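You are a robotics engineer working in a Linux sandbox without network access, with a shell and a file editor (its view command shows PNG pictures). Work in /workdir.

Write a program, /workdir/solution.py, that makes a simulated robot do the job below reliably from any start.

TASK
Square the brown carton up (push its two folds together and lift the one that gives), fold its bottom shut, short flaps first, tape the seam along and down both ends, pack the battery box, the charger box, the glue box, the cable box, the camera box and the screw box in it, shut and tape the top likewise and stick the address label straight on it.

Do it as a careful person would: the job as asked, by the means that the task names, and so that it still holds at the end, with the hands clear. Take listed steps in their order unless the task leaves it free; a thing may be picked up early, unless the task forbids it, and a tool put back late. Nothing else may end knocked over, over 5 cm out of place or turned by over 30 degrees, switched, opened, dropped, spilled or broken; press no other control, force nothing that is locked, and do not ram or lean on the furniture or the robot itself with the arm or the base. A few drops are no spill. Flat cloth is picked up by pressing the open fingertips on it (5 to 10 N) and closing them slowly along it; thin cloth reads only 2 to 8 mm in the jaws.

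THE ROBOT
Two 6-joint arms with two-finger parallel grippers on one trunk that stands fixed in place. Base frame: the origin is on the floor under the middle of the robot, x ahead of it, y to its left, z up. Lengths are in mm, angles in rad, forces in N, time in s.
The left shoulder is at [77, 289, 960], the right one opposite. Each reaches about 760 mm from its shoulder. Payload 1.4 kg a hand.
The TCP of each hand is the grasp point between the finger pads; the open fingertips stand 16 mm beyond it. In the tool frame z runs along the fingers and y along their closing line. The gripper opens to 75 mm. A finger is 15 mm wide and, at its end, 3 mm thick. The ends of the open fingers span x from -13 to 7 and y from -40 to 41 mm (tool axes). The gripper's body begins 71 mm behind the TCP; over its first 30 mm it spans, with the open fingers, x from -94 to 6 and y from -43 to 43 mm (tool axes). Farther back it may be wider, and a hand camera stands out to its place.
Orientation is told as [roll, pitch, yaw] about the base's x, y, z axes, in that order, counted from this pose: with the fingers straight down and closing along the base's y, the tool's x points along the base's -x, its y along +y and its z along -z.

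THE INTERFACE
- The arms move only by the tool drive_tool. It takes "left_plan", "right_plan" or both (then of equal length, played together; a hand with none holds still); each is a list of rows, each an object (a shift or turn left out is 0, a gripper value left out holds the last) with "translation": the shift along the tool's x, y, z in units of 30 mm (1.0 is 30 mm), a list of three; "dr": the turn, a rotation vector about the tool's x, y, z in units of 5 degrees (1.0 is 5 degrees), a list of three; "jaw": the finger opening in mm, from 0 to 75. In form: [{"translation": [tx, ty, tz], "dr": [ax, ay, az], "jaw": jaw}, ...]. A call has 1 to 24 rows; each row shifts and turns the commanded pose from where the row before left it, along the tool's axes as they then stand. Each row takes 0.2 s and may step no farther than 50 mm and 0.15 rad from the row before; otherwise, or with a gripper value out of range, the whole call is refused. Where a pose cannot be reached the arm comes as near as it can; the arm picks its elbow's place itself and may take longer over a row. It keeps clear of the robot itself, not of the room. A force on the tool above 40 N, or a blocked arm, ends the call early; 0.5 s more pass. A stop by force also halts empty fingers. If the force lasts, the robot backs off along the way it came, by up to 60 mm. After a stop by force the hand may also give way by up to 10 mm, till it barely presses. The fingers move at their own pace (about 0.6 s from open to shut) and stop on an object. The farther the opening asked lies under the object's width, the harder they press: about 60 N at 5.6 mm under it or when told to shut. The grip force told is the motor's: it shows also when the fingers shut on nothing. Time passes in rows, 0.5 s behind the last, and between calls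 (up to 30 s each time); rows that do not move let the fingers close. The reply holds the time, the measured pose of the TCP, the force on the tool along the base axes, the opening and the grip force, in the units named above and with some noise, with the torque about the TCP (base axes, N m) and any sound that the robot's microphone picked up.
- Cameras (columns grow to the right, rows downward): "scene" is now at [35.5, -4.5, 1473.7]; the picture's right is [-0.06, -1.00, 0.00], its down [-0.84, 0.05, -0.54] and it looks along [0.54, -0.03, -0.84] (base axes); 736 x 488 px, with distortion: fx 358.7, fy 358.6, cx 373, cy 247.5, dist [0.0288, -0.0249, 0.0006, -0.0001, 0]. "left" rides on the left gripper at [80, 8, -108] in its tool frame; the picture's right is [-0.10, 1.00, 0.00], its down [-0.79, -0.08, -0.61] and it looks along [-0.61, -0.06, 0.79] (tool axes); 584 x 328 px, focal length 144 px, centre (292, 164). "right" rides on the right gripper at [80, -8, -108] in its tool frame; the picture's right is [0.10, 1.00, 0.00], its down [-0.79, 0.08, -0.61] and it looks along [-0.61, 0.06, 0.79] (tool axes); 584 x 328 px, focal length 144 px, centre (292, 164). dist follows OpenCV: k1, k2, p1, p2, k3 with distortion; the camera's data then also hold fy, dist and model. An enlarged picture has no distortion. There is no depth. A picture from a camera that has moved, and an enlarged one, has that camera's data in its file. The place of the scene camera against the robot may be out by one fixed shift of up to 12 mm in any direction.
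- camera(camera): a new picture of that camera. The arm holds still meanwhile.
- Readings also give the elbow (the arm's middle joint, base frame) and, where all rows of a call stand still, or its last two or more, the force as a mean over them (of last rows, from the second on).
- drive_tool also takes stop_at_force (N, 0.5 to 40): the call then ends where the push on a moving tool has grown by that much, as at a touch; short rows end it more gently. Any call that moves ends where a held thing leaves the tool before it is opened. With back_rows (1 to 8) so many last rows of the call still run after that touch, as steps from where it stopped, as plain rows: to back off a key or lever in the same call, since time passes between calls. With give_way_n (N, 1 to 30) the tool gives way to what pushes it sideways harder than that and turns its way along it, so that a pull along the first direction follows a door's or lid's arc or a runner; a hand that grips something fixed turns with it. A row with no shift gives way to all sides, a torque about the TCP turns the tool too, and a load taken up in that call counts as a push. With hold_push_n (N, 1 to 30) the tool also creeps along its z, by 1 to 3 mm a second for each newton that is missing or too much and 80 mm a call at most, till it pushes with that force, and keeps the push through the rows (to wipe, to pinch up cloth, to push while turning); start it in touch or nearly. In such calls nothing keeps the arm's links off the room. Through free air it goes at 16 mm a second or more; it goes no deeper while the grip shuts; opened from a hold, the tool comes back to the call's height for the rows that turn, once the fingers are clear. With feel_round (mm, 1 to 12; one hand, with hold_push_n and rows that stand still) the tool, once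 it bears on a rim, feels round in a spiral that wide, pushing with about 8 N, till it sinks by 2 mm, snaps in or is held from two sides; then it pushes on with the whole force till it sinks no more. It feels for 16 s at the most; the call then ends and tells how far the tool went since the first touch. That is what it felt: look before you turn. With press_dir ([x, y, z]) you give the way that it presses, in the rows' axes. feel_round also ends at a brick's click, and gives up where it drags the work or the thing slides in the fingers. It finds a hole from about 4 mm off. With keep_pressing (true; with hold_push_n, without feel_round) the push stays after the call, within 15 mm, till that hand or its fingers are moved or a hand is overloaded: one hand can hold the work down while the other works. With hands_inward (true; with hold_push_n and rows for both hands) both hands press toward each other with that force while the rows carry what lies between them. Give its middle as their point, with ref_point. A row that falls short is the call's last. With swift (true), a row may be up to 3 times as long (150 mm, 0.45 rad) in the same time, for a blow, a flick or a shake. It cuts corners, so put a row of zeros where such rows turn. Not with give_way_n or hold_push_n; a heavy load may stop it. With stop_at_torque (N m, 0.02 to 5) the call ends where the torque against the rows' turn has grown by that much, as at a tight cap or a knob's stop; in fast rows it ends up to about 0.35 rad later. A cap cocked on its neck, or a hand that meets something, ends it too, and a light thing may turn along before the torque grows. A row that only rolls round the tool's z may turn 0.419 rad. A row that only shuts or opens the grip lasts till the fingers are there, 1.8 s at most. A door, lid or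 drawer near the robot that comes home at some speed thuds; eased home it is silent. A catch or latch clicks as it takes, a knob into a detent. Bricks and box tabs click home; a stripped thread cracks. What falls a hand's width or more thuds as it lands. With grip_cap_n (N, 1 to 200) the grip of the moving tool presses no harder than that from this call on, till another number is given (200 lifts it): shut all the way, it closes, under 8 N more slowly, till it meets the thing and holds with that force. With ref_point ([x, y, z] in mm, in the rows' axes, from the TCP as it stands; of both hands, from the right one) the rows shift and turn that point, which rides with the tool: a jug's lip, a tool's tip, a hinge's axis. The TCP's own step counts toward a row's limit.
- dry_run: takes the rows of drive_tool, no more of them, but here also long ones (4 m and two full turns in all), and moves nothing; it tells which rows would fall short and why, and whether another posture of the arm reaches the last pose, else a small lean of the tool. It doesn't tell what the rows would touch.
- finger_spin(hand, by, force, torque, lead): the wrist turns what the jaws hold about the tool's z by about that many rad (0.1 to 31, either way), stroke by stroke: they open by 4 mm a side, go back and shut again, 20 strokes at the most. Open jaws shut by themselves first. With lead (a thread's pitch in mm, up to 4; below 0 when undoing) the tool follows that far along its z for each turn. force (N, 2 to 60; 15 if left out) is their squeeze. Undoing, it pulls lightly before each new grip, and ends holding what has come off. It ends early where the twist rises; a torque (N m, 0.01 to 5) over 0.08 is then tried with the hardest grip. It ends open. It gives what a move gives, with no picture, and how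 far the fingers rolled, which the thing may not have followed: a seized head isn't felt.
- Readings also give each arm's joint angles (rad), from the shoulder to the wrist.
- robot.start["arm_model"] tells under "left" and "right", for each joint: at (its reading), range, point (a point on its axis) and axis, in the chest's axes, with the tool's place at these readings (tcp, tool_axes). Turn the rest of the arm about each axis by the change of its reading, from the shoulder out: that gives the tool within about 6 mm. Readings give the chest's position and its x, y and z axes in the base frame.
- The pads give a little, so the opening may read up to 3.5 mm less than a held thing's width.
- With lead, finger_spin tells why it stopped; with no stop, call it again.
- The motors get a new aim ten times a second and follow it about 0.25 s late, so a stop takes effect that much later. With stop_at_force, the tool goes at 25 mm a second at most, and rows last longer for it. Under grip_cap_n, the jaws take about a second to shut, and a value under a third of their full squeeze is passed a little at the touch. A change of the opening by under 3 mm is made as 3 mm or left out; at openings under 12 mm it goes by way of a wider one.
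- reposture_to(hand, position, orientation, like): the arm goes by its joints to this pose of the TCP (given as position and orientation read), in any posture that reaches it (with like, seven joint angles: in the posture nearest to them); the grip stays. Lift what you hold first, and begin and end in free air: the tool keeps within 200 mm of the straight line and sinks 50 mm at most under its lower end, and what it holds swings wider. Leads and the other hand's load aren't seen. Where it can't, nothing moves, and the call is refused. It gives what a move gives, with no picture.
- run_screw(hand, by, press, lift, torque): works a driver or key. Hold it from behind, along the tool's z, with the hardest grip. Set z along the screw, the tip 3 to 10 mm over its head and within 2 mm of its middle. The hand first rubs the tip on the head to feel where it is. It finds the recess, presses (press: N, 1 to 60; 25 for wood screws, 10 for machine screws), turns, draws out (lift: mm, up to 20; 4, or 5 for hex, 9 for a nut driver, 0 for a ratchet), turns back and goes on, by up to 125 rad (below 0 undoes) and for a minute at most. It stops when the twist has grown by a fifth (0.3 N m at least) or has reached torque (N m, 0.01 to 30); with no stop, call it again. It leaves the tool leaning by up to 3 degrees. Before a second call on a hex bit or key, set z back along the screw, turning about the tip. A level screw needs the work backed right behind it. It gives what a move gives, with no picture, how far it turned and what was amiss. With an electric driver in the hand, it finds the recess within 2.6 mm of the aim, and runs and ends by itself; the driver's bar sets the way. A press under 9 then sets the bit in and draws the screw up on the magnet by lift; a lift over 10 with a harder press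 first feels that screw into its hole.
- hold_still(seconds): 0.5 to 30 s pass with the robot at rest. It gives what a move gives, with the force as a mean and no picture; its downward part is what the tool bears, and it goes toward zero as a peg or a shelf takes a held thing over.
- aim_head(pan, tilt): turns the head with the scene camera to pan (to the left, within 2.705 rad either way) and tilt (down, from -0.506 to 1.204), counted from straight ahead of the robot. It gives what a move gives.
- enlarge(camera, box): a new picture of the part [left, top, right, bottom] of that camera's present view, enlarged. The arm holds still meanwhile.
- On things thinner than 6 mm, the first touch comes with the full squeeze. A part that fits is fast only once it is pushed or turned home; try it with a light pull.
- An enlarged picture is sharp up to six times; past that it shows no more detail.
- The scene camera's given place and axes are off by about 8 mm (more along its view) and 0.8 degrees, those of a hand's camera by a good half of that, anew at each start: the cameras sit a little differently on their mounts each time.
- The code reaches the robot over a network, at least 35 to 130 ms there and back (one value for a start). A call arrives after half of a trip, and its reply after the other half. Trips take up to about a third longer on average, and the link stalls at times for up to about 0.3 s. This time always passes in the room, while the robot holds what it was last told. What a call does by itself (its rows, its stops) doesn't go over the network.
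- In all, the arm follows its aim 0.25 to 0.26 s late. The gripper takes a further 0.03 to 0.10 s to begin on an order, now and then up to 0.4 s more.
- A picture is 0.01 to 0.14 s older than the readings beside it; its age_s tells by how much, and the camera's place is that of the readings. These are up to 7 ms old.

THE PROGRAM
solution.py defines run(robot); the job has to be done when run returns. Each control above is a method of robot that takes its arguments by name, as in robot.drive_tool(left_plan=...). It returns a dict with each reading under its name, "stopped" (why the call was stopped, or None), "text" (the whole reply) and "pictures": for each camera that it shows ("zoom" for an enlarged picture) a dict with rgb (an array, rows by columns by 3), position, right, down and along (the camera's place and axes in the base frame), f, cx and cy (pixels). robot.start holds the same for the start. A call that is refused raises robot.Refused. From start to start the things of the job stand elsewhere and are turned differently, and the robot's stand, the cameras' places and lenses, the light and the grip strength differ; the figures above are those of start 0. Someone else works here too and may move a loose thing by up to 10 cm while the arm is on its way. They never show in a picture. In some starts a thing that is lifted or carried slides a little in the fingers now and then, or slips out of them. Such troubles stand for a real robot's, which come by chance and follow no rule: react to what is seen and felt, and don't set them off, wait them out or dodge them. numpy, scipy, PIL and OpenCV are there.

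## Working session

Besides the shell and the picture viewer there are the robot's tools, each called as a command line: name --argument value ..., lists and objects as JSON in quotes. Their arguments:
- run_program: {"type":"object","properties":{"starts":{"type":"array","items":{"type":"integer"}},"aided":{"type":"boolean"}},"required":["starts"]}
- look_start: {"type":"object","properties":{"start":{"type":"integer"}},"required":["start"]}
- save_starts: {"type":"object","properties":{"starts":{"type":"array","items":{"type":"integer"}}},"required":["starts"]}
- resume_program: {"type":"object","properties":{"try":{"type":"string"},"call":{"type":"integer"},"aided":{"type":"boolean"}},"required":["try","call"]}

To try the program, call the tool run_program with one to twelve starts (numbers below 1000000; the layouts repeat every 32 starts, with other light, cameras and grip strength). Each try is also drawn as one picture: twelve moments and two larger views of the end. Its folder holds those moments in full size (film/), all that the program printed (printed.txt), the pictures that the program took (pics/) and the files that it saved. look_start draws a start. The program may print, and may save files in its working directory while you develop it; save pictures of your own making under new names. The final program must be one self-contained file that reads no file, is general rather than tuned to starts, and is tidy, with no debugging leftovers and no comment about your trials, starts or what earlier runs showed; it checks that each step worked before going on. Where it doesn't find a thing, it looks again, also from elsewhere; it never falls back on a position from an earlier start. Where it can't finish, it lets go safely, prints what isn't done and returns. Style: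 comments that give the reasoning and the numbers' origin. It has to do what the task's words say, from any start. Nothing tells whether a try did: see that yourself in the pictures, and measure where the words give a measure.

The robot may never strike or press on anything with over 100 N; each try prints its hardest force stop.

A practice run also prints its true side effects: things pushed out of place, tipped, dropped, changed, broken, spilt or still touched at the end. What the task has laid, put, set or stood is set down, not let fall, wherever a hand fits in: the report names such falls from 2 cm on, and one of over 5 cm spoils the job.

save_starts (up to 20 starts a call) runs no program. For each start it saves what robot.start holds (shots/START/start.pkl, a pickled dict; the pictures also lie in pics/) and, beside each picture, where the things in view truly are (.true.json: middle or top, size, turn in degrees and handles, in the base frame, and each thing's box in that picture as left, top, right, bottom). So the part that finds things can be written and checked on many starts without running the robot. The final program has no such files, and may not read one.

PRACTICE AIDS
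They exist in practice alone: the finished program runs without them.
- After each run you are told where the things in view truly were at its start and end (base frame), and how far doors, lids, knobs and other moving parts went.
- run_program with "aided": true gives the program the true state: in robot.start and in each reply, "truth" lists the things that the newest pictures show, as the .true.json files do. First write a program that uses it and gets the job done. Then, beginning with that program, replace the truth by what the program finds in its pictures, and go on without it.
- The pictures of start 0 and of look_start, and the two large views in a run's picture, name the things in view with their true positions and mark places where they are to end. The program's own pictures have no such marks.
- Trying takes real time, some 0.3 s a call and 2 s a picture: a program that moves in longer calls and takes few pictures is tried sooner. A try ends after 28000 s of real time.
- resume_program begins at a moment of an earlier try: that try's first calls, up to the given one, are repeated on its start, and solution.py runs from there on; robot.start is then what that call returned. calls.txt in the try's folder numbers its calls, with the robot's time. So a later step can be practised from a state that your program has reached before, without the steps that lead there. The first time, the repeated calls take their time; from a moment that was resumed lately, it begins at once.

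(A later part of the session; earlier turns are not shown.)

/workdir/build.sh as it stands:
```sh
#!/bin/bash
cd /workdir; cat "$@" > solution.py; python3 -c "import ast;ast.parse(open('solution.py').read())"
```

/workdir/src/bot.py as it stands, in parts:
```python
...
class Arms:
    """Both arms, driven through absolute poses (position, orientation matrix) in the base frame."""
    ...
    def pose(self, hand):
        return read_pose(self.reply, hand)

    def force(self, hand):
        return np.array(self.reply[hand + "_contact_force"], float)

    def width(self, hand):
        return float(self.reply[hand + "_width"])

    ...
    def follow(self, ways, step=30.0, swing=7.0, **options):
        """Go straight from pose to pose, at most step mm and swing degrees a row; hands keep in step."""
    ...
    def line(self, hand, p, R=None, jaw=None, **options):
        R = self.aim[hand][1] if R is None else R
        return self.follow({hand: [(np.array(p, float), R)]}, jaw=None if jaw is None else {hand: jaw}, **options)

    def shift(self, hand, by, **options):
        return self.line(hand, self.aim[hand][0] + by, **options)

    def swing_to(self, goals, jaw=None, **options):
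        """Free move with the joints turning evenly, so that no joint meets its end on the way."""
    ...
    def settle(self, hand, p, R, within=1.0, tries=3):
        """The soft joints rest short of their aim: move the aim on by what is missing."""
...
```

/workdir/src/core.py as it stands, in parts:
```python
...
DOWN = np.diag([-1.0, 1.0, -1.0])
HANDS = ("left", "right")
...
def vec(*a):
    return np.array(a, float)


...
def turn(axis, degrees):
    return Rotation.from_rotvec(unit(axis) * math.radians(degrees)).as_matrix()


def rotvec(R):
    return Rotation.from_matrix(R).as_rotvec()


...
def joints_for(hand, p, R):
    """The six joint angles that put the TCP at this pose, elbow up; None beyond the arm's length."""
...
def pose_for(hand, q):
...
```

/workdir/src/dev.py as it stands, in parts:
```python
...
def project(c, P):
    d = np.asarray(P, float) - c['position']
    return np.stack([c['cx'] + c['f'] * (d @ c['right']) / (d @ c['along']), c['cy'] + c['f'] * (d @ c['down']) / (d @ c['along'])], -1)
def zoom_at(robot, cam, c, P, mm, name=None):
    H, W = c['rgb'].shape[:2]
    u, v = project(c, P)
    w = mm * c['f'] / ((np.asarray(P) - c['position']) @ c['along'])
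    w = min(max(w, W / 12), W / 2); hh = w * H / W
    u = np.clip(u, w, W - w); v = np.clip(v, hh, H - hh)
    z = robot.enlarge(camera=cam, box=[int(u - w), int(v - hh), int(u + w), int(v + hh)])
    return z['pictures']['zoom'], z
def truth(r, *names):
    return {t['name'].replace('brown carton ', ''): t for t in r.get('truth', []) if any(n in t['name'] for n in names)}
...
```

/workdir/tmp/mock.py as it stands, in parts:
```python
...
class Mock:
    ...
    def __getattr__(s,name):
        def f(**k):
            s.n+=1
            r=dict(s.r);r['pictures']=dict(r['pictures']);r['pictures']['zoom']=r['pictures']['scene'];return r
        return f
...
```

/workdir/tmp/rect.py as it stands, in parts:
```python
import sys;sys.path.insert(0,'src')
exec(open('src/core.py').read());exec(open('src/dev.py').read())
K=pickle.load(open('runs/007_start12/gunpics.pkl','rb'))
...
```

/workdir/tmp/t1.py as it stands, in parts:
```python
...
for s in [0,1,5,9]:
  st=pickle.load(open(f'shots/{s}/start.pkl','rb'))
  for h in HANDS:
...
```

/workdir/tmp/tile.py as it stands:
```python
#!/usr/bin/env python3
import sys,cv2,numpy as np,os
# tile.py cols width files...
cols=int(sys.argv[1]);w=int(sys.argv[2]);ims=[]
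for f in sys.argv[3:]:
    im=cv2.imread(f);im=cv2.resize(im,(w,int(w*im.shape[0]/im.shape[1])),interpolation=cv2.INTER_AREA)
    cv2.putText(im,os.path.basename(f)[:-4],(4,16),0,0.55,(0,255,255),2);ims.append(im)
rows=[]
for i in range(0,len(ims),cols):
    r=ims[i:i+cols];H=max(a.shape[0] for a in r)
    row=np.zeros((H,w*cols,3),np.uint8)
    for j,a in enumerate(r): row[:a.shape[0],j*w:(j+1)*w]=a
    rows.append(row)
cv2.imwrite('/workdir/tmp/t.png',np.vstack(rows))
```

View /workdir/tmp/t.png

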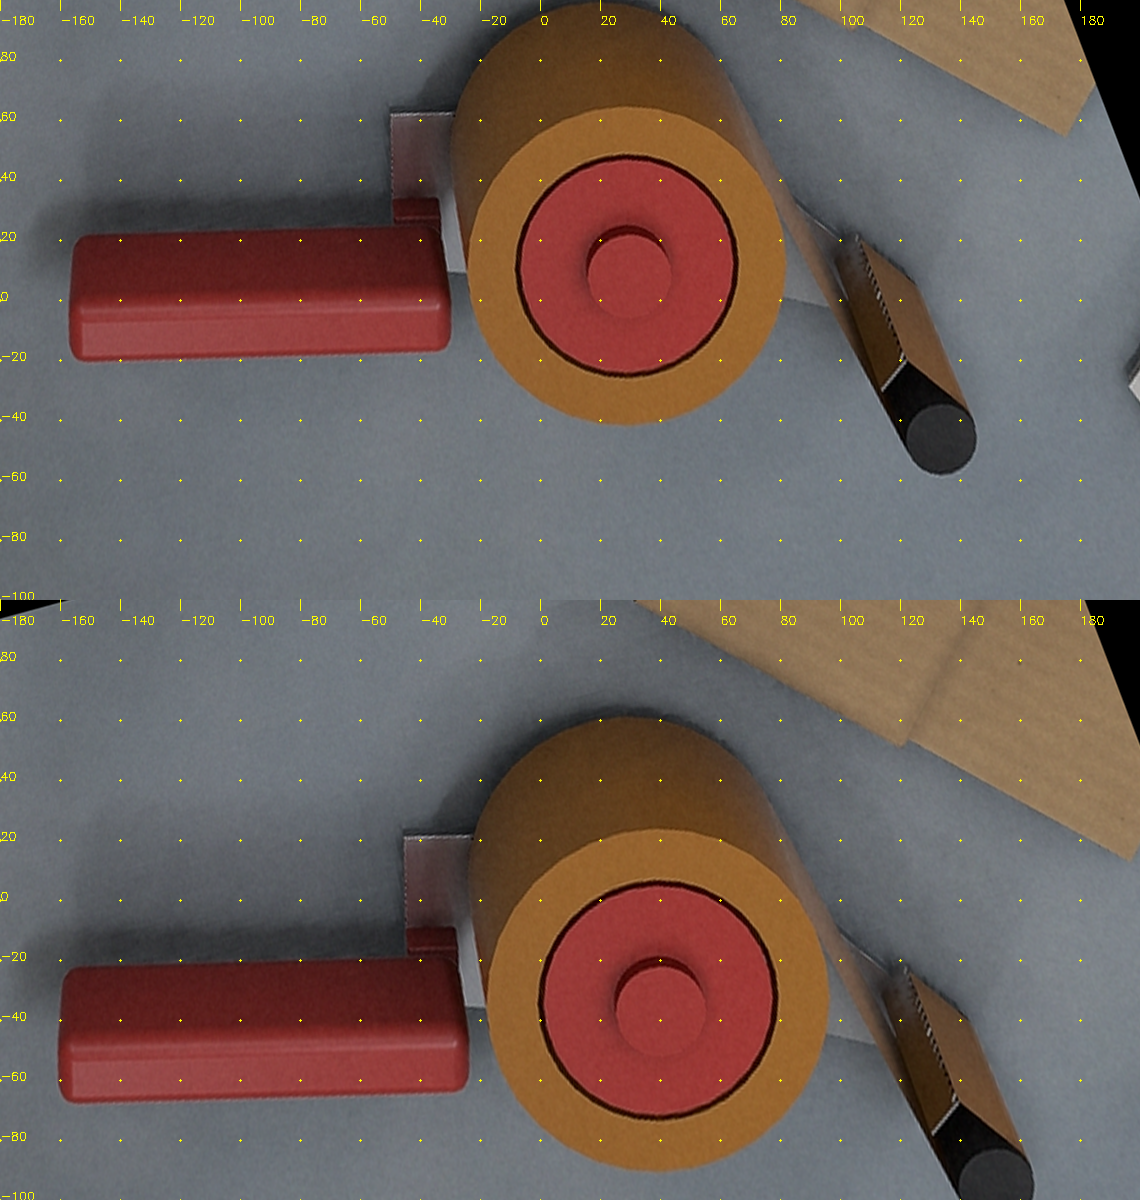

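```bash
cd /workdir
cat > tmp/top.py <<'E'
import sys,json;sys.path.insert(0,'src')
exec(open('src/core.py').read());exec(open('src/dev.py').read())
ims=[]
for s in map(int,sys.argv[1:]):
    c=pickle.load(open(f'shots/{s}/start.pkl','rb'))['pictures']['scene']
    xs=np.arange(1000,100,-3.5);ys=np.arange(600,-800,-3.5)
    Yg,Xg=np.meshgrid(ys,xs)
    uv=project(c,np.stack([Xg,Yg,Xg*0+742],-1)).astype(np.float32)
    im=cv2.remap(c['rgb'][:,:,::-1].copy(),uv[...,0],uv[...,1],cv2.INTER_LINEAR)
    for x in range(200,1000,200):
        for y in range(-600,600,200): cv2.circle(im,(int((600-y)/3.5),int((1000-x)/3.5)),3 if y==0 else 1,(0,255,255),-1)
    cv2.putText(im,str(s),(5,25),0,0.8,(0,0,255),2);ims.append(im)
cv2.imwrite('tmp/t.png',np.vstack([np.hstack(ims[i:i+4]) for i in range(0,len(ims),4)]))
E
python3 tmp/top.py 16 17 18 19 20 21 22 23 24 25 26 27 28 29 30 31
```

```text
(no output)
```

View /workdir/tmp/t.png

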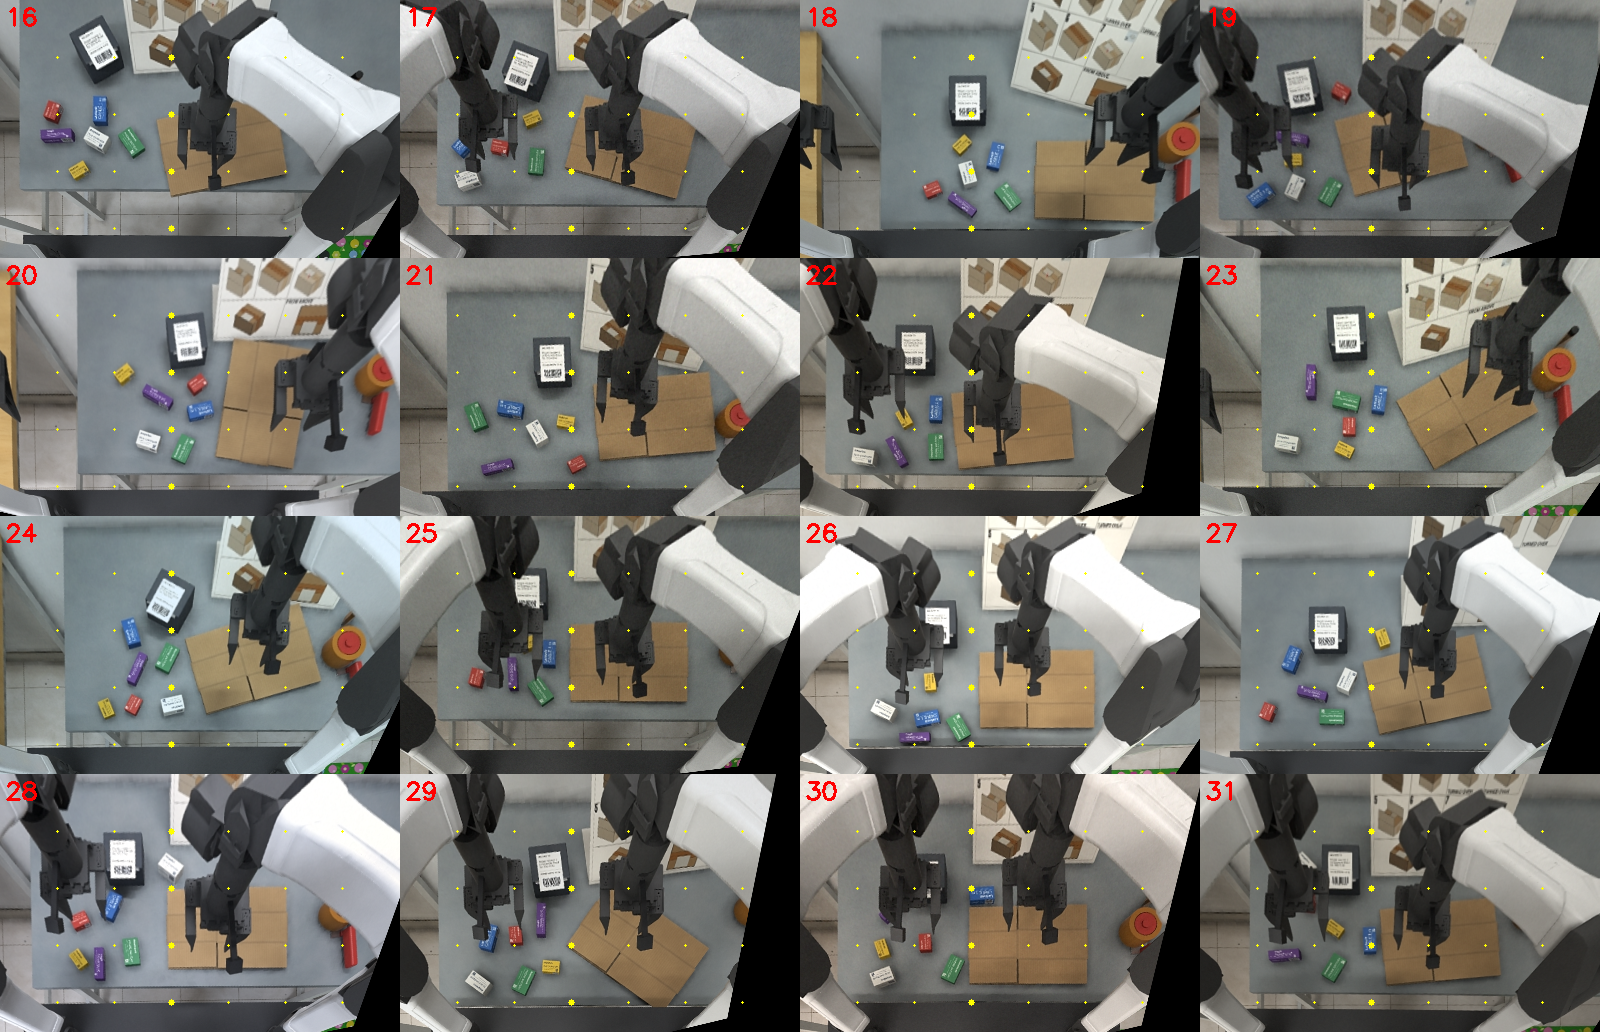

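```bash
cd /workdir; cat >> src/dev.py <<'E'
def st(A, tag='', names=('wall',), hands=HANDS):
    r = A.reply
    s = f"{tag} t={r['t']:.0f} "
    for h in hands:
        p, R = A.pose(h)
        s += f"{h[0]}:p{np.round(p).astype(int)} lag{np.round(A.aim[h][0]-p).astype(int)} F{np.round(A.force(h)).astype(int)} w{A.width(h):.1f} "
    for k, t in truth(r, *names).items():
        s += f"|{k.replace('bottom','B').replace('top','T').replace(' flap','')} " + (f"{t['now']:.0f}" if 'now' in t else f"{t.get('centre', t.get('top'))} {t['yaw']} {t.get('tilt','')}")
    print(s)
def snap(A, P=None, mm=300):
    if not hasattr(A, 'c') or P is None:
        r = A.robot.camera(camera='scene'); A.c = r['pictures']['scene']; A.reply = dict(A.reply, truth=r.get('truth', []))
    if P is not None:
        z, r = zoom_at(A.robot, 'scene', A.c, P, mm); A.reply = dict(A.reply, truth=r.get('truth', []))
        return z
E
cat > tmp/e3.py <<'E'
def run(robot):
    A=Arms(robot)
    RL=turn(X,-35)@DOWN; RR=turn(X,25)@DOWN
    def tcp(tip,R): return tip-R@vec(-3,0,16)
    A.swing_to({'left':(tcp(vec(390,-15,830),RL),RL),'right':(tcp(vec(390,-465,830),RR),RR)},jaw={'left':0,'right':0})
    C=vec(390,-200,800)
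    snap(A,C,350)
    for h,y,R in (('left',-20,RL),('right',-462,RR)):
        A.line(h,tcp(vec(390,y,760),R));A.settle(h,tcp(vec(390,y,760),R),R)
        for i in range(9):
            A.shift(h,vec(0,0,-3));st(A,'down',(),[h])
        A.shift(h,vec(0,0,6));st(A,'up',(),[h])
    for i in range(4):
        A.shift('left',vec(0,-4,0));st(A,'in',('wall','inside'))
    for i in range(12):
        A.shift('right',vec(0,4,0));st(A,'push',('wall','inside'))
    snap(A,C,350)
E
./build.sh src/core.py src/bot.py src/dev.py tmp/e3.py; python3 tmp/mock.py 26 | grep '!!'
```

```text
(no output)
```

run_program --starts '[26]' --aided true

```text
start 26: the program ran to its end; ended at 37 s after 48 calls; force stops 0; side effects: order carton is still touched; order carton right is still touched; picture: runs/008_start26/film.png
truly, at the start (base frame, mm): brown carton middle [390.0, -155.0, 742.0], turned -90.0 degrees; battery box middle [256.0, 39.0, 749.0], turned 30.0 degrees; brown carton inside top [345.0, -155.0, 828.0], turned -90.0 degrees; charger box middle [313.0, 295.0, 757.0], turned 63.0 degrees; glue box middle [221.0, 191.0, 753.0], turned -89.0 degrees; cable box middle [287.0, 148.0, 752.0], turned 101.0 degrees; camera box middle [505.0, 207.0, 751.0], turned 126.0 degrees; screw box middle [414.0, 137.0, 750.0], turned -177.0 degrees; address label middle [565.0, 100.0, 815.0], turned -90.0 degrees; brown carton left bottom flap middle [300.0, -120.0, 749.0], turned to 0.0 degrees (shut 90.0, open 0.0); brown carton front bottom flap middle [296.0, -155.0, 742.0], turned to 0.0 degrees (shut 90.0, open 0.0); brown carton left wall middle [390.0, -120.0, 749.0], turned to 2.0 degrees (shut 90.0, open 0.0); brown carton left top flap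 middle [480.0, -120.0, 749.0], turned to 0.0 degrees (shut 90.0, open 0.0); brown carton front top flap middle [484.0, -155.0, 742.0], turned to 0.0 degrees (shut 90.0, open 0.0); brown carton back bottom flap middle [296.0, -325.0, 752.0], turned to 0.0 degrees (shut 90.0, open 0.0); brown carton back wall middle [390.0, -325.0, 752.0], turned to 178.0 degrees (shut 90.0, open 0.0)
truly, at the end (base frame, mm): brown carton middle [390.0, -153.0, 742.0], turned -90.0 degrees; battery box middle [256.0, 39.0, 749.0], turned 30.0 degrees; brown carton inside top [345.0, -153.0, 829.0], turned -90.0 degrees; charger box middle [313.0, 295.0, 757.0], turned 63.0 degrees; glue box middle [221.0, 191.0, 753.0], turned -89.0 degrees; cable box middle [287.0, 148.0, 752.0], turned 101.0 degrees; camera box middle [505.0, 207.0, 751.0], turned 126.0 degrees; screw box middle [414.0, 137.0, 750.0], turned -177.0 degrees; address label middle [565.0, 100.0, 815.0], turned -90.0 degrees; brown carton right wall middle [390.0, -358.0, 745.0], turned to 2.0 degrees (shut 90.0, open 0.0); brown carton left wall middle [390.0, -118.0, 749.0], turned to 2.0 degrees (shut 90.0, open 0.0); brown carton left bottom flap middle [300.0, -118.0, 749.0], turned to 0.0 degrees (shut 90.0, open 0.0); brown carton back wall middle [390.0, -323.0, 751.0], turned to 178.0 degrees (shut 90.0, open 0.0); brown carton right bottom flap middle [300.0, -358.0, 745.0], turned to -0.0 degrees (shut 90.0, open 0.0); brown carton left top flap middle [480.0, -118.0, 749.0], turned to 0.0 degrees (shut 90.0, open 0.0); brown carton back top flap middle [484.0, -323.0, 751.0], turned to 0.0 degrees (shut 90.0, open 0.0)
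truly, parts that move: brown carton left bottom flap turns from 90 (shut) to 0 (open) degrees: 0 at the start, 0 to 0 on the way, 0 at the end; brown carton front bottom flap turns from 90 (shut) to 0 (open) degrees: 0 at the start, 0 to 0 on the way, 0 at the end; brown carton left wall turns from 90 (shut) to 0 (open) degrees: 2 at the start, 2 to 2 on the way, 2 at the end; brown carton left top flap turns from 90 (shut) to 0 (open) degrees: 0 at the start, 0 to 0 on the way, 0 at the end; brown carton front top flap turns from 90 (shut) to 0 (open) degrees: 0 at the start, 0 to 0 on the way, 0 at the end; brown carton back bottom flap turns from 90 (shut) to 0 (open) degrees: 0 at the start, 0 to 0 on the way, 0 at the end; brown carton back wall turns from 90 (shut) to 0 (open) degrees: 178 at the start, 178 to 178 on the way, 178 at the end; brown carton back top flap turns from 90 (shut) to 0 (open) degrees: 0 at the start, 0 to 0 on the way, 0 at the end
 1 -3] F[0 0 1] w0.0 |inside [345.0, -155.0, 828.0] -90.0 |left wall 2|back wall 178
in t=27 l:p[383 -16 756] lag[ 1 -6 -7] F[-4  5  4] w0.0 r:p[ 388 -469  751] lag[-1  1 -3] F[0 0 0] w0.0 |inside [345.0, -155.0, 828.0] -90.0 |left wall 2|back wall 178
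in t=28 l:p[382 -21 756] lag[ 2 -5 -8] F[-3  3  2] w0.0 r:p[ 388 -469  751] lag[-1  1 -3] F[-1  0  1] w0.0 |inside [345.0, -155.0, 828.0] -90.0 |left wall 2|back wall 178
push t=29 l:p[382 -22 756] lag[ 2 -4 -8] F[-2  2  1] w0.0 r:p[ 389 -469  752] lag[-2  5 -3] F[ 4 -5  2] w0.0 |inside [345.0, -155.0, 828.0] -90.0 |left wall 2|back wall 178
push t=30 l:p[382 -22 756] lag[ 2 -4 -8] F[-3  2  1] w0.0 r:p[ 388 -468  751] lag[-2  8 -3] F[ 2 -5  4] w0.0 |inside [345.0, -155.0, 828.0] -90.0 |left wall 2|back wall 178
push t=30 l:p[382 -22 756] lag[ 2 -4 -8] F[-2  3  2] w0.0 r:p[ 388 -468  751] lag[-2 12 -3] F[ 2 -6  3] w0.0 |inside [345.0, -155.0, 828.0] -90.0 |left wall 2|back wall 178
push t=31 l:p[382 -22 756] lag[ 2 -4 -8] F[-3  2  2] w0.0 r:p[ 389 -466  752] lag[-2 13 -3] F[ 4 -6  4] w0.0 |inside [345.0, -155.0, 828.0] -90.0 |left wall 2|back wall 178
push t=32 l:p[382 -22 756] lag[ 2 -4 -8] F[-2  2  2] w0.0 r:p[ 389 -463  752] lag[-2 15 -3] F[ 2 -4  2] w0.0 |inside [345.0, -155.0, 828.0] -90.0 |left wall 2|back wall 178
push t=32 l:p[382 -23 756] lag[ 2 -4 -8] F[-2  1  2] w0.0 r:p[ 389 -459  751] lag[-3 15 -3] F[ 2 -6  3] w0.0 |inside [345.0, -155.0, 828.0] -90.0 |left wall 2|back wall 178
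push t=33 l:p[382 -23 756] lag[ 2 -4 -8] F[-2  2  2] w0.0 r:p[ 390 -457  751] lag[-3 17 -3] F[ 2 -6  3] w0.0 |inside [345.0, -154.0, 829.0] -90.0 |left wall 2|back wall 178
push t=34 l:p[382 -23 756] lag[ 2 -3 -8] F[-4  3  3] w0.0 r:p[ 390 -456  751] lag[-3 20 -3] F[ 3 -7  3] w0.0 |inside [345.0, -153.0, 829.0] -90.0 |left wall 2|back wall 178
push t=35 l:p[382 -23 756] lag[ 2 -3 -8] F[-3  4  3] w0.0 r:p[ 390 -456  752] lag[-3 24 -3] F[ 2 -8  4] w0.0 |inside [345.0, -153.0, 829.0] -90.0 |left wall 2|back wall 178
push t=36 l:p[382 -23 756] lag[ 2 -3 -8] F[-4  4  4] w0.0 r:p[ 390 -455  752] lag[-3 27 -4] F[ 2 -9  5] w0.0 |inside [345.0, -153.0, 829.0] -90.0 |left wall 2|back wall 178
push t=36 l:p[382 -23 756] lag[ 2 -3 -8] F[-2  3  2] w0.0 r:p[ 390 -455  752] lag[-4 31 -3] F[ 2 -9  4] w0.0 |inside [345.0, -153.0, 829.0] -90.0 |left wall 2|back wall 178
push t=37 l:p[382 -23 756] lag[ 2 -4 -8] F[-4  4  4] w0.0 r:p[ 390 -454  752] lag[-4 34 -4] F[ 2 -9  5] w0.0 |inside [345.0, -153.0, 829.0] -90.0 |left wall 2|back wall 178
```

```bash
cd /workdir; head -24 runs/008_start26/printed.txt | cut -c1-100; tmp/tile.py 2 736 runs/008_start26/pics/*zoom.png
```

```text
down t=7 l:p[386 -10 770] lag[-2  0 -4] F[ 0 -2  0] w0.0 
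down t=8 l:p[386 -11 769] lag[-2  1 -6] F[0 1 1] w0.0 
down t=9 l:p[387 -11 766] lag[-2  1 -6] F[1 1 1] w0.0 
down t=9 l:p[386 -11 763] lag[-2  1 -6] F[1 1 1] w0.0 
down t=10 l:p[386 -10 759] lag[-2  0 -5] F[-1  1  1] w0.0 
down t=11 l:p[386 -10 757] lag[-1  0 -6] F[-1  1  0] w0.0 
down t=12 l:p[386 -10 756] lag[-2  0 -8] F[0 1 3] w0.0 
down t=12 l:p[386 -10 756] lag[ -2   0 -11] F[-2  3  4] w0.0 
down t=13 l:p[386 -11 755] lag[ -1   1 -13] F[-2  2  4] w0.0 
up t=14 l:p[385 -11 756] lag[-1  1 -8] F[-1  2  4] w0.0 
down t=18 r:p[ 385 -468  771] lag[ 2  0 -5] F[-2  2  2] w0.0 
down t=19 r:p[ 384 -467  768] lag[ 2 -1 -5] F[-3  2  1] w0.0 
down t=20 r:p[ 384 -468  765] lag[ 2 -1 -5] F[-3  2  1] w0.0 
down t=20 r:p[ 386 -469  763] lag[ 1  1 -6] F[-2  1  1] w0.0 
down t=21 r:p[ 387 -469  760] lag[ 0  1 -6] F[-2  3  2] w0.0 
down t=22 r:p[ 386 -468  756] lag[ 1  0 -5] F[-3  2  1] w0.0 
down t=23 r:p[ 387 -469  754] lag[ 0  1 -6] F[-1  1  1] w0.0 
down t=23 r:p[ 388 -469  752] lag[-1  1 -7] F[0 1 0] w0.0 
down t=24 r:p[ 388 -469  751] lag[-1  1 -9] F[-2  1  4] w0.0 
up t=25 r:p[ 388 -469  751] lag[-1  1 -3] F[-1  1  2] w0.0 
in t=26 l:p[385 -12 756] lag[ 0 -3 -8] F[0 2 2] w0.0 r:p[ 388 -469  751] lag[-1  1 -3] F[-1  1  1] w
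in t=26 l:p[383 -15 756] lag[ 1 -3 -8] F[-2  3  2] w0.0 r:p[ 388 -469  751] lag[-1  1 -3] F[0 0 1] w
in t=27 l:p[383 -16 756] lag[ 1 -6 -7] F[-4  5  4] w0.0 r:p[ 388 -469  751] lag[-1  1 -3] F[0 0 0] w
in t=28 l:p[382 -21 756] lag[ 2 -5 -8] F[-3  3  2] w0.0 r:p[ 388 -469  751] lag[-1  1 -3] F[-1  0  1
```

View /workdir/tmp/t.png

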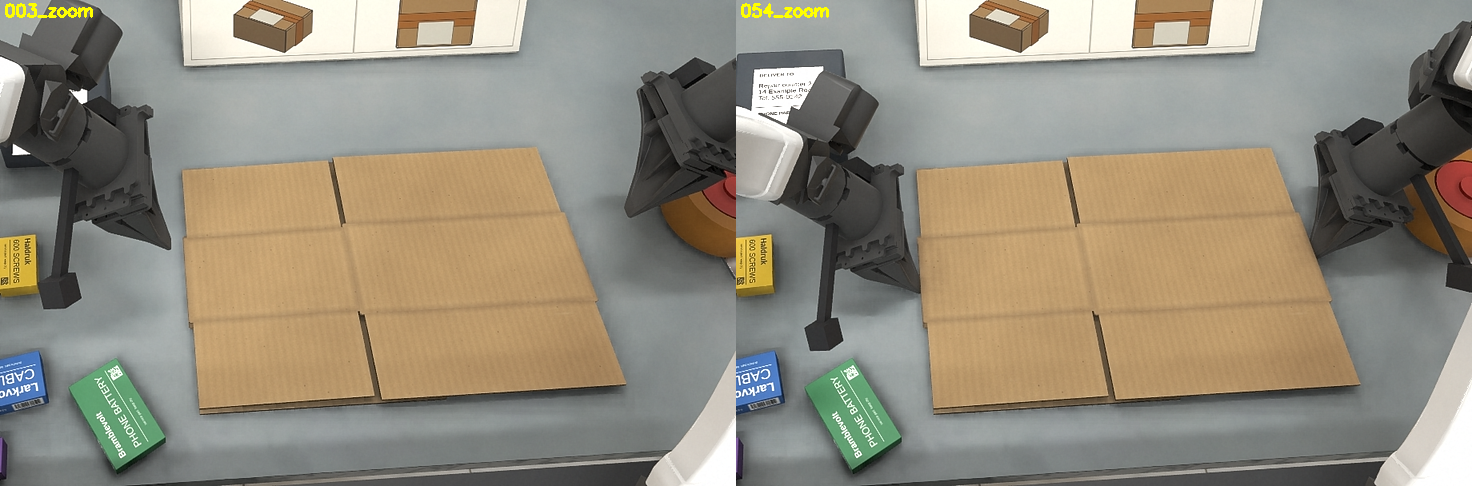

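```bash
cd /workdir
cat > tmp/e3.py <<'E'
def tcp(tip,R): return tip-R@vec(-3,0,16)
def run(robot):
    A=Arms(robot)
    RL=turn(X,-35)@DOWN; RR=turn(X,25)@DOWN
    A.swing_to({'left':(tcp(vec(390,-15,830),RL),RL),'right':(tcp(vec(390,-465,830),RR),RR)},jaw={'left':0,'right':0})
    C=vec(390,-200,800)
    snap(A,C,350)
    A.follow({'left':[(tcp(vec(393,-22,736),RL),RL)],'right':[(tcp(vec(390,-460,736),RR),RR)]},step=10);st(A,'down')
    A.follow({'left':[(tcp(vec(393,-40,734),RL),RL)],'right':[(tcp(vec(390,-420,740),RR),RR)]},step=5);st(A,'in')
    for th in [5,10,15,20,30,40,50,60,70,80,90,100]:
        t=math.radians(th)
        fold=vec(390,-275-172*math.cos(t),744+172*math.sin(t))
        tip=fold+RR[:,2]*min(8+th/3,25)+vec(0,22 if th<25 else 12,0)
        A.line('right',tcp(tip,RR),RR,step=8);st(A,th,('wall','inside'))
        if th in (30,60,100): snap(A,C,350)
    A.shift('right',vec(0,-80,0),step=5);st(A,'rel',('wall','inside'))
    for i in range(3):
        A.reply=robot.hold_still(seconds=3);st(A,'wait',('wall','inside'))
    snap(A,C,350)
E
./build.sh src/core.py src/bot.py src/dev.py tmp/e3.py; python3 tmp/mock.py 26 | grep '!!'
```

```text
(no output)
```

run_program --starts '[26]' --aided true

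```text
start 26: the program ran to its end; ended at 38 s after 25 calls; force stops 0; side effects: none; picture: runs/009_start26/film.png
truly, at the start (base frame, mm): brown carton middle [390.0, -155.0, 742.0], turned -90.0 degrees; battery box middle [256.0, 39.0, 749.0], turned 30.0 degrees; brown carton inside top [345.0, -155.0, 828.0], turned -90.0 degrees; charger box middle [313.0, 295.0, 757.0], turned 63.0 degrees; glue box middle [221.0, 191.0, 753.0], turned -89.0 degrees; cable box middle [287.0, 148.0, 752.0], turned 101.0 degrees; camera box middle [505.0, 207.0, 751.0], turned 126.0 degrees; screw box middle [414.0, 137.0, 750.0], turned -177.0 degrees; address label middle [565.0, 100.0, 815.0], turned -90.0 degrees; brown carton left bottom flap middle [300.0, -120.0, 749.0], turned to 0.0 degrees (shut 90.0, open 0.0); brown carton front bottom flap middle [296.0, -155.0, 742.0], turned to 0.0 degrees (shut 90.0, open 0.0); brown carton left wall middle [390.0, -120.0, 749.0], turned to 2.0 degrees (shut 90.0, open 0.0); brown carton left top flap middle [480.0, -120.0, 749.0], turned to 0.0 degrees (shut 90.0, open 0.0); brown carton front top flap middle [484.0, -155.0, 742.0], turned to 0.0 degrees (shut 90.0, open 0.0); brown carton back bottom flap middle [296.0, -325.0, 752.0], turned to 0.0 degrees (shut 90.0, open 0.0); brown carton back wall middle [390.0, -325.0, 752.0], turned to 178.0 degrees (shut 90.0, open 0.0)
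truly, at the end (base frame, mm): brown carton middle [427.0, -142.0, 742.0], turned -74.0 degrees; battery box middle [256.0, 39.0, 749.0], turned 30.0 degrees; brown carton inside top [384.0, -154.0, 829.0], turned -74.0 degrees; charger box middle [313.0, 295.0, 757.0], turned 63.0 degrees; glue box middle [221.0, 191.0, 753.0], turned -89.0 degrees; cable box middle [287.0, 148.0, 752.0], turned 101.0 degrees; camera box middle [505.0, 207.0, 751.0], turned 126.0 degrees; screw box middle [414.0, 137.0, 750.0], turned -177.0 degrees; address label middle [565.0, 100.0, 815.0], turned -90.0 degrees; brown carton left wall middle [417.0, -108.0, 749.0], turned to 2.0 degrees (shut 90.0, open 0.0); brown carton left top flap middle [503.0, -83.0, 748.0], turned to 0.4 degrees (shut 90.0, open 0.0); brown carton left bottom flap middle [330.0, -133.0, 748.0], turned to 0.4 degrees (shut 90.0, open 0.0); brown carton front top flap middle [517.0, -115.0, 742.0], turned to -0.0 degrees (shut 90.0, open 0.0); brown carton front bottom flap middle [336.0, -168.0, 742.0], turned to -0.0 degrees (shut 90.0, open 0.0); brown carton back wall middle [474.0, -305.0, 752.0], turned to 178.0 degrees (shut 90.0, open 0.0); label feeder middle [591.0, 100.0, 777.0], turned -90.0 degrees
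truly, parts that move: brown carton left bottom flap turns from 90 (shut) to 0 (open) degrees: 0 at the start, 0 to 0.4 on the way, 0.4 at the end; brown carton front bottom flap turns from 90 (shut) to 0 (open) degrees: 0 at the start, -0.4 to 0 on the way, -0 at the end; brown carton left wall turns from 90 (shut) to 0 (open) degrees: 2 at the start, 2 to 2 on the way, 2 at the end; brown carton left top flap turns from 90 (shut) to 0 (open) degrees: 0 at the start, 0 to 0.4 on the way, 0.4 at the end; brown carton front top flap turns from 90 (shut) to 0 (open) degrees: 0 at the start, -0.4 to 0 on the way, -0 at the end; brown carton back bottom flap turns from 90 (shut) to 0 (open) degrees: 0 at the start, 0 to 0 on the way, 0 at the end; brown carton back wall turns from 90 (shut) to 0 (open) degrees: 178 at the start, 178 to 178 on the way, 178 at the end; brown carton back top flap turns from 90 (shut) to 0 (open) degrees: 0 at the start, 0 to 0.8 on the way, 0.5 at the end
ide [348.0, -143.0, 836.0] -89.0 |left wall 2|back wall 178
20 t=12 l:p[390 -18 756] lag[  0 -13  -9] F[-3  7  5] w0.0 r:p[ 396 -446  794] lag[-9 31 10] F[ 3 -7 -1] w0.0 |inside [349.0, -140.0, 840.0] -89.0 |left wall 2|back wall 178
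30 t=13 l:p[390 -18 756] lag[  0 -13  -9] F[-4  8  6] w0.0 r:p[ 394 -443  815] lag[-7 32 13] F[ 0 -7 -1] w0.0 |inside [348.0, -134.0, 845.0] -89.0 |left wall 2|back wall 178
40 t=14 l:p[390 -18 756] lag[  0 -13  -9] F[-4  8  6] w0.0 r:p[ 401 -436  840] lag[-14  44   9] F[  2 -11   0] w0.0 |inside [350.0, -128.0, 851.0] -88.0 |left wall 2|back wall 178
50 t=16 l:p[390 -18 756] lag[  0 -13  -8] F[-3  8  6] w0.0 r:p[ 403 -429  860] lag[-16  59   7] F[  4 -14   2] w0.0 |inside [350.0, -123.0, 856.0] -88.0 |left wall 2|back wall 178
60 t=17 l:p[390 -18 756] lag[  0 -13  -8] F[-3  8  5] w0.0 r:p[ 407 -420  881] lag[-20  75   4] F[  3 -18   3] w0.0 |inside [351.0, -117.0, 861.0] -88.0 |left wall 2|back wall 178
70 t=19 l:p[390 -18 756] lag[  0 -13  -9] F[-3  8  5] w0.0 r:p[ 416 -411  898] lag[-29  93   0] F[  2 -20   6] w0.0 |inside [353.0, -113.0, 864.0] -86.0 |left wall 2|back wall 178
80 t=20 l:p[390 -17 756] lag[  0 -14  -9] F[-3  8  7] w0.0 r:p[ 432 -401  909] lag[-46 112  -3] F[  4 -24  10] w0.0 |inside [357.0, -111.0, 866.0] -84.0 |left wall 2|back wall 178
90 t=21 l:p[390 -16 756] lag[  0 -15  -9] F[-3  8  7] w0.0 r:p[ 454 -388  922] lag[-67 129 -14] F[  5 -27  10] w0.0 |inside [361.0, -108.0, 869.0] -80.0 |left wall 2|back wall 178
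   cut short: stopped in row 4 (right hand): the arm was blocked (hand on something outside); the commanded pose is now the measured one
100 t=23 l:p[390 -13 756] lag[  0 -18  -9] F[0 0 0] w0.0 r:p[ 505 -379  948] lag[0 0 0] F[ 0 -1  1] w0.0 |inside [385.0, -157.0, 835.0] -74.0 |left wall 2|back wall 178
rel t=27 l:p[390 -13 756] lag[  0 -18  -9] F[0 0 0] w0.0 r:p[ 492 -447  936] lag[ 12 -11  13] F[-4  2 -1] w0.0 |inside [384.0, -154.0, 829.0] -74.0 |left wall 2|back wall 178
wait t=30 l:p[390 -13 756] lag[  0 -17  -9] F[0 1 1] w0.0 r:p[ 493 -447  936] lag[ 12 -11  13] F[-3  1 -2] w0.0 |inside [384.0, -154.0, 829.0] -74.0 |left wall 2|back wall 178
wait t=34 l:p[390 -13 756] lag[  0 -18  -9] F[0 0 1] w0.0 r:p[ 493 -448  936] lag[ 12 -11  13] F[-2  2  0] w0.0 |inside [384.0, -154.0, 829.0] -74.0 |left wall 2|back wall 178
wait t=38 l:p[390 -13 756] lag[  0 -18  -9] F[ 0  0 -1] w0.0 r:p[ 493 -448  936] lag[ 12 -11  13] F[-3  1  0] w0.0 |inside [384.0, -154.0, 829.0] -74.0 |left wall 2|back wall 178
```

```bash
cd /workdir; head -6 runs/009_start26/printed.txt | cut -c1-190; tmp/tile.py 2 736 $(ls runs/009_start26/pics/*zoom.png | tail -4)
```

```text
down t=6 l:p[391 -12 756] lag[-1 -1 -7] F[-2  2  3] w0.0 r:p[ 389 -472  757] lag[-2  5 -7] F[ 1 -1  1] w0.0 |left wall 2|back wall 178
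in t=8 l:p[390 -18 756] lag[  0 -13  -8] F[-4  8  6] w0.0 r:p[ 387 -450  752] lag[ 0 23  2] F[ 2 -7  2] w0.0 |left wall 2|back wall 178
5 t=9 l:p[390 -18 756] lag[  0 -13  -9] F[-5  8  7] w0.0 r:p[ 387 -450  755] lag[ 0 23 10] F[ 2 -7 -1] w0.0 |inside [345.0, -147.0, 829.0] -90.0 |left wall 2|back wall 178
10 t=10 l:p[390 -18 756] lag[  0 -13  -9] F[-4  8  6] w0.0 r:p[ 390 -449  768] lag[-3 25 10] F[ 2 -6 -3] w0.0 |inside [347.0, -145.0, 833.0] -90.0 |left wall 2|back wall 178
15 t=11 l:p[390 -18 756] lag[  0 -13  -9] F[-4  8  7] w0.0 r:p[ 394 -448  780] lag[-7 28 11] F[ 1 -6  0] w0.0 |inside [348.0, -143.0, 836.0] -89.0 |left wall 2|back wall 178
20 t=12 l:p[390 -18 756] lag[  0 -13  -9] F[-3  7  5] w0.0 r:p[ 396 -446  794] lag[-9 31 10] F[ 3 -7 -1] w0.0 |inside [349.0, -140.0, 840.0] -89.0 |left wall 2|back wall 178
```

View /workdir/tmp/t.png

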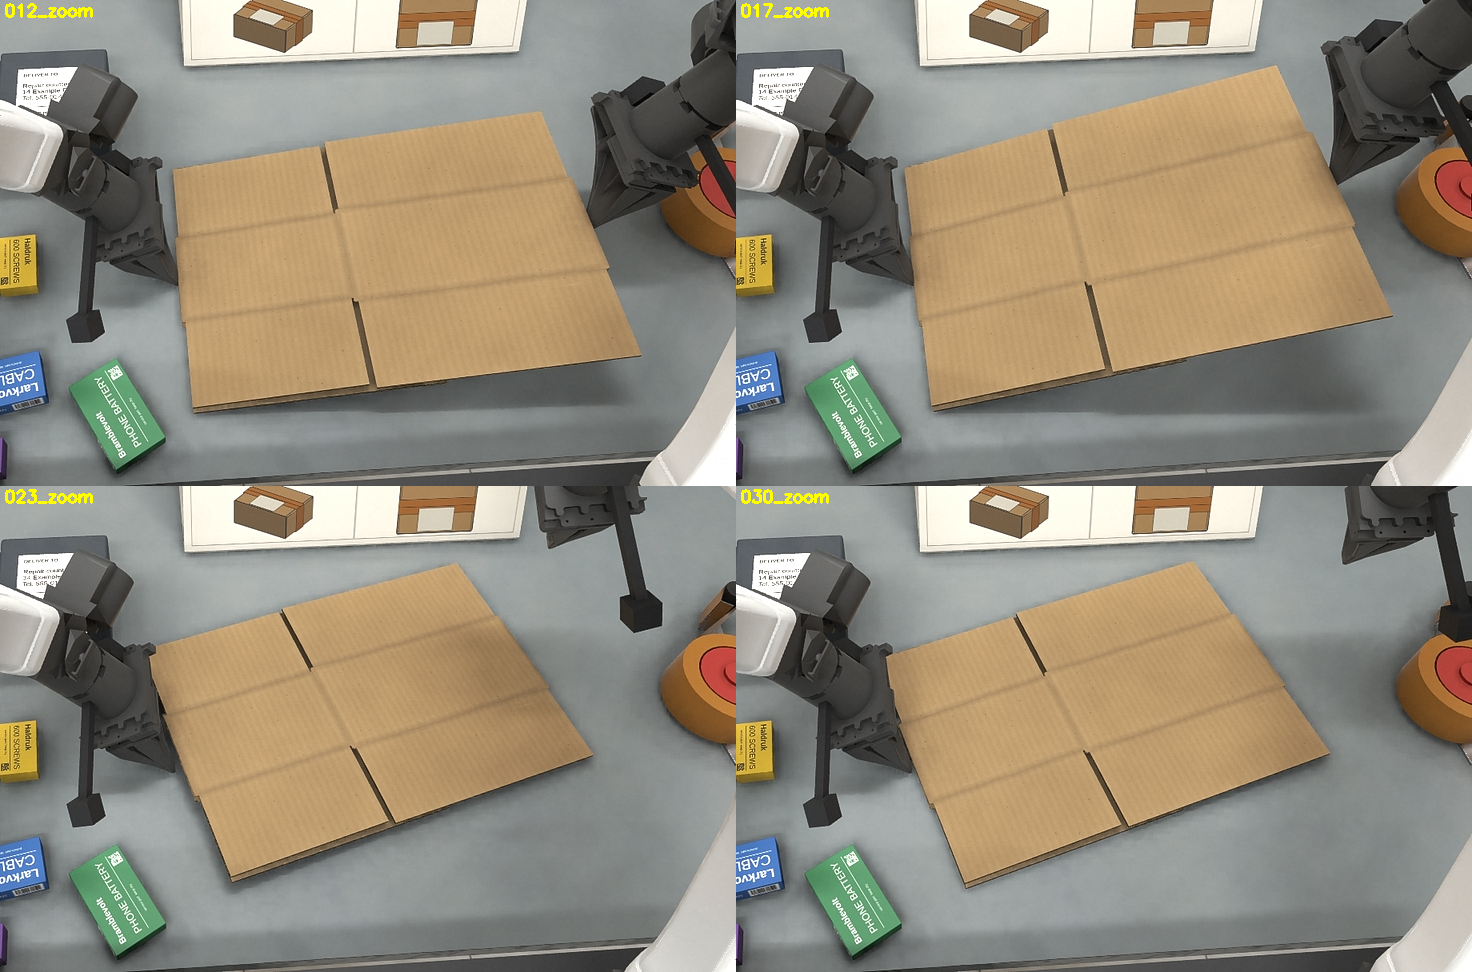

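```bash
cd /workdir
cat >> src/core.py <<'E'


def jacobian(hand, q):
    """Rows: TCP shift (m) and turn (rad) per rad of each joint."""
    p, R = pose_for(hand, q)
    cols = []
    for dq in np.eye(6) * 1e-5:
        p1, R1 = pose_for(hand, q + dq)
        cols.append(np.r_[(p1 - p) / 1000, rotvec(R1 @ R.T)] / 1e-5)
    return np.array(cols).T
E
cat >> src/dev.py <<'E'
def tcp(tip, R): return tip - R @ vec(-3, 0, 16)
LOG = []
_play = Arms.play
def _logged(self, paths, **k):
    ok = _play(self, paths, **k)
    LOG.append((dict(self.aim), {a: b for a, b in self.reply.items() if a not in ('pictures', 'text')}, ok))
    return ok
Arms.play = _logged
def savelog(): pickle.dump(LOG, open('log.pkl', 'wb'))
KP = vec(80, 80, 80, 10, 10, 10)
def leaning(hand, p, R, F, M=np.zeros(3)):
    q = joints_for(hand, p, R)
    return pose_for(hand, q + jacobian(hand, q).T @ np.r_[F, M] / KP)
E
cat > tmp/e3.py <<'E'
def run(robot):
    A=Arms(robot)
    RL=turn(X,-35)@DOWN; RR=turn(X,0)@DOWN
    A.swing_to({'left':(tcp(vec(390,-15,830),RL),RL),'right':(tcp(vec(390,-465,830),RR),RR)},jaw={'left':0,'right':0})
    C=vec(390,-200,800)
    snap(A,C,350)
    A.follow({'left':[(tcp(vec(393,-22,736),RL),RL)],'right':[(tcp(vec(390,-460,738),RR),RR)]},step=10);st(A,'down')
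    for F in (3,6,10,15,20,25,30,35):
        ok=A.follow({'left':[leaning('left',tcp(vec(392,-32,740),RL),RL,vec(0,-F*.8,-4))],'right':[leaning('right',tcp(vec(390,-448,743),RR),RR,vec(0,F,F*0.05))]},step=8);st(A,F,('wall','inside'))
        print(np.degrees(A.reply['left_orientation']),np.degrees(A.reply['right_orientation']))
        if not ok or truth(A.reply,'back wall')['back wall']['now']<176: break
    snap(A,C,350)
    savelog()
E
./build.sh src/core.py src/bot.py src/dev.py tmp/e3.py; python3 tmp/mock.py 26 2>&1| grep -E '!!|Error'
```

```text
(no output)
```

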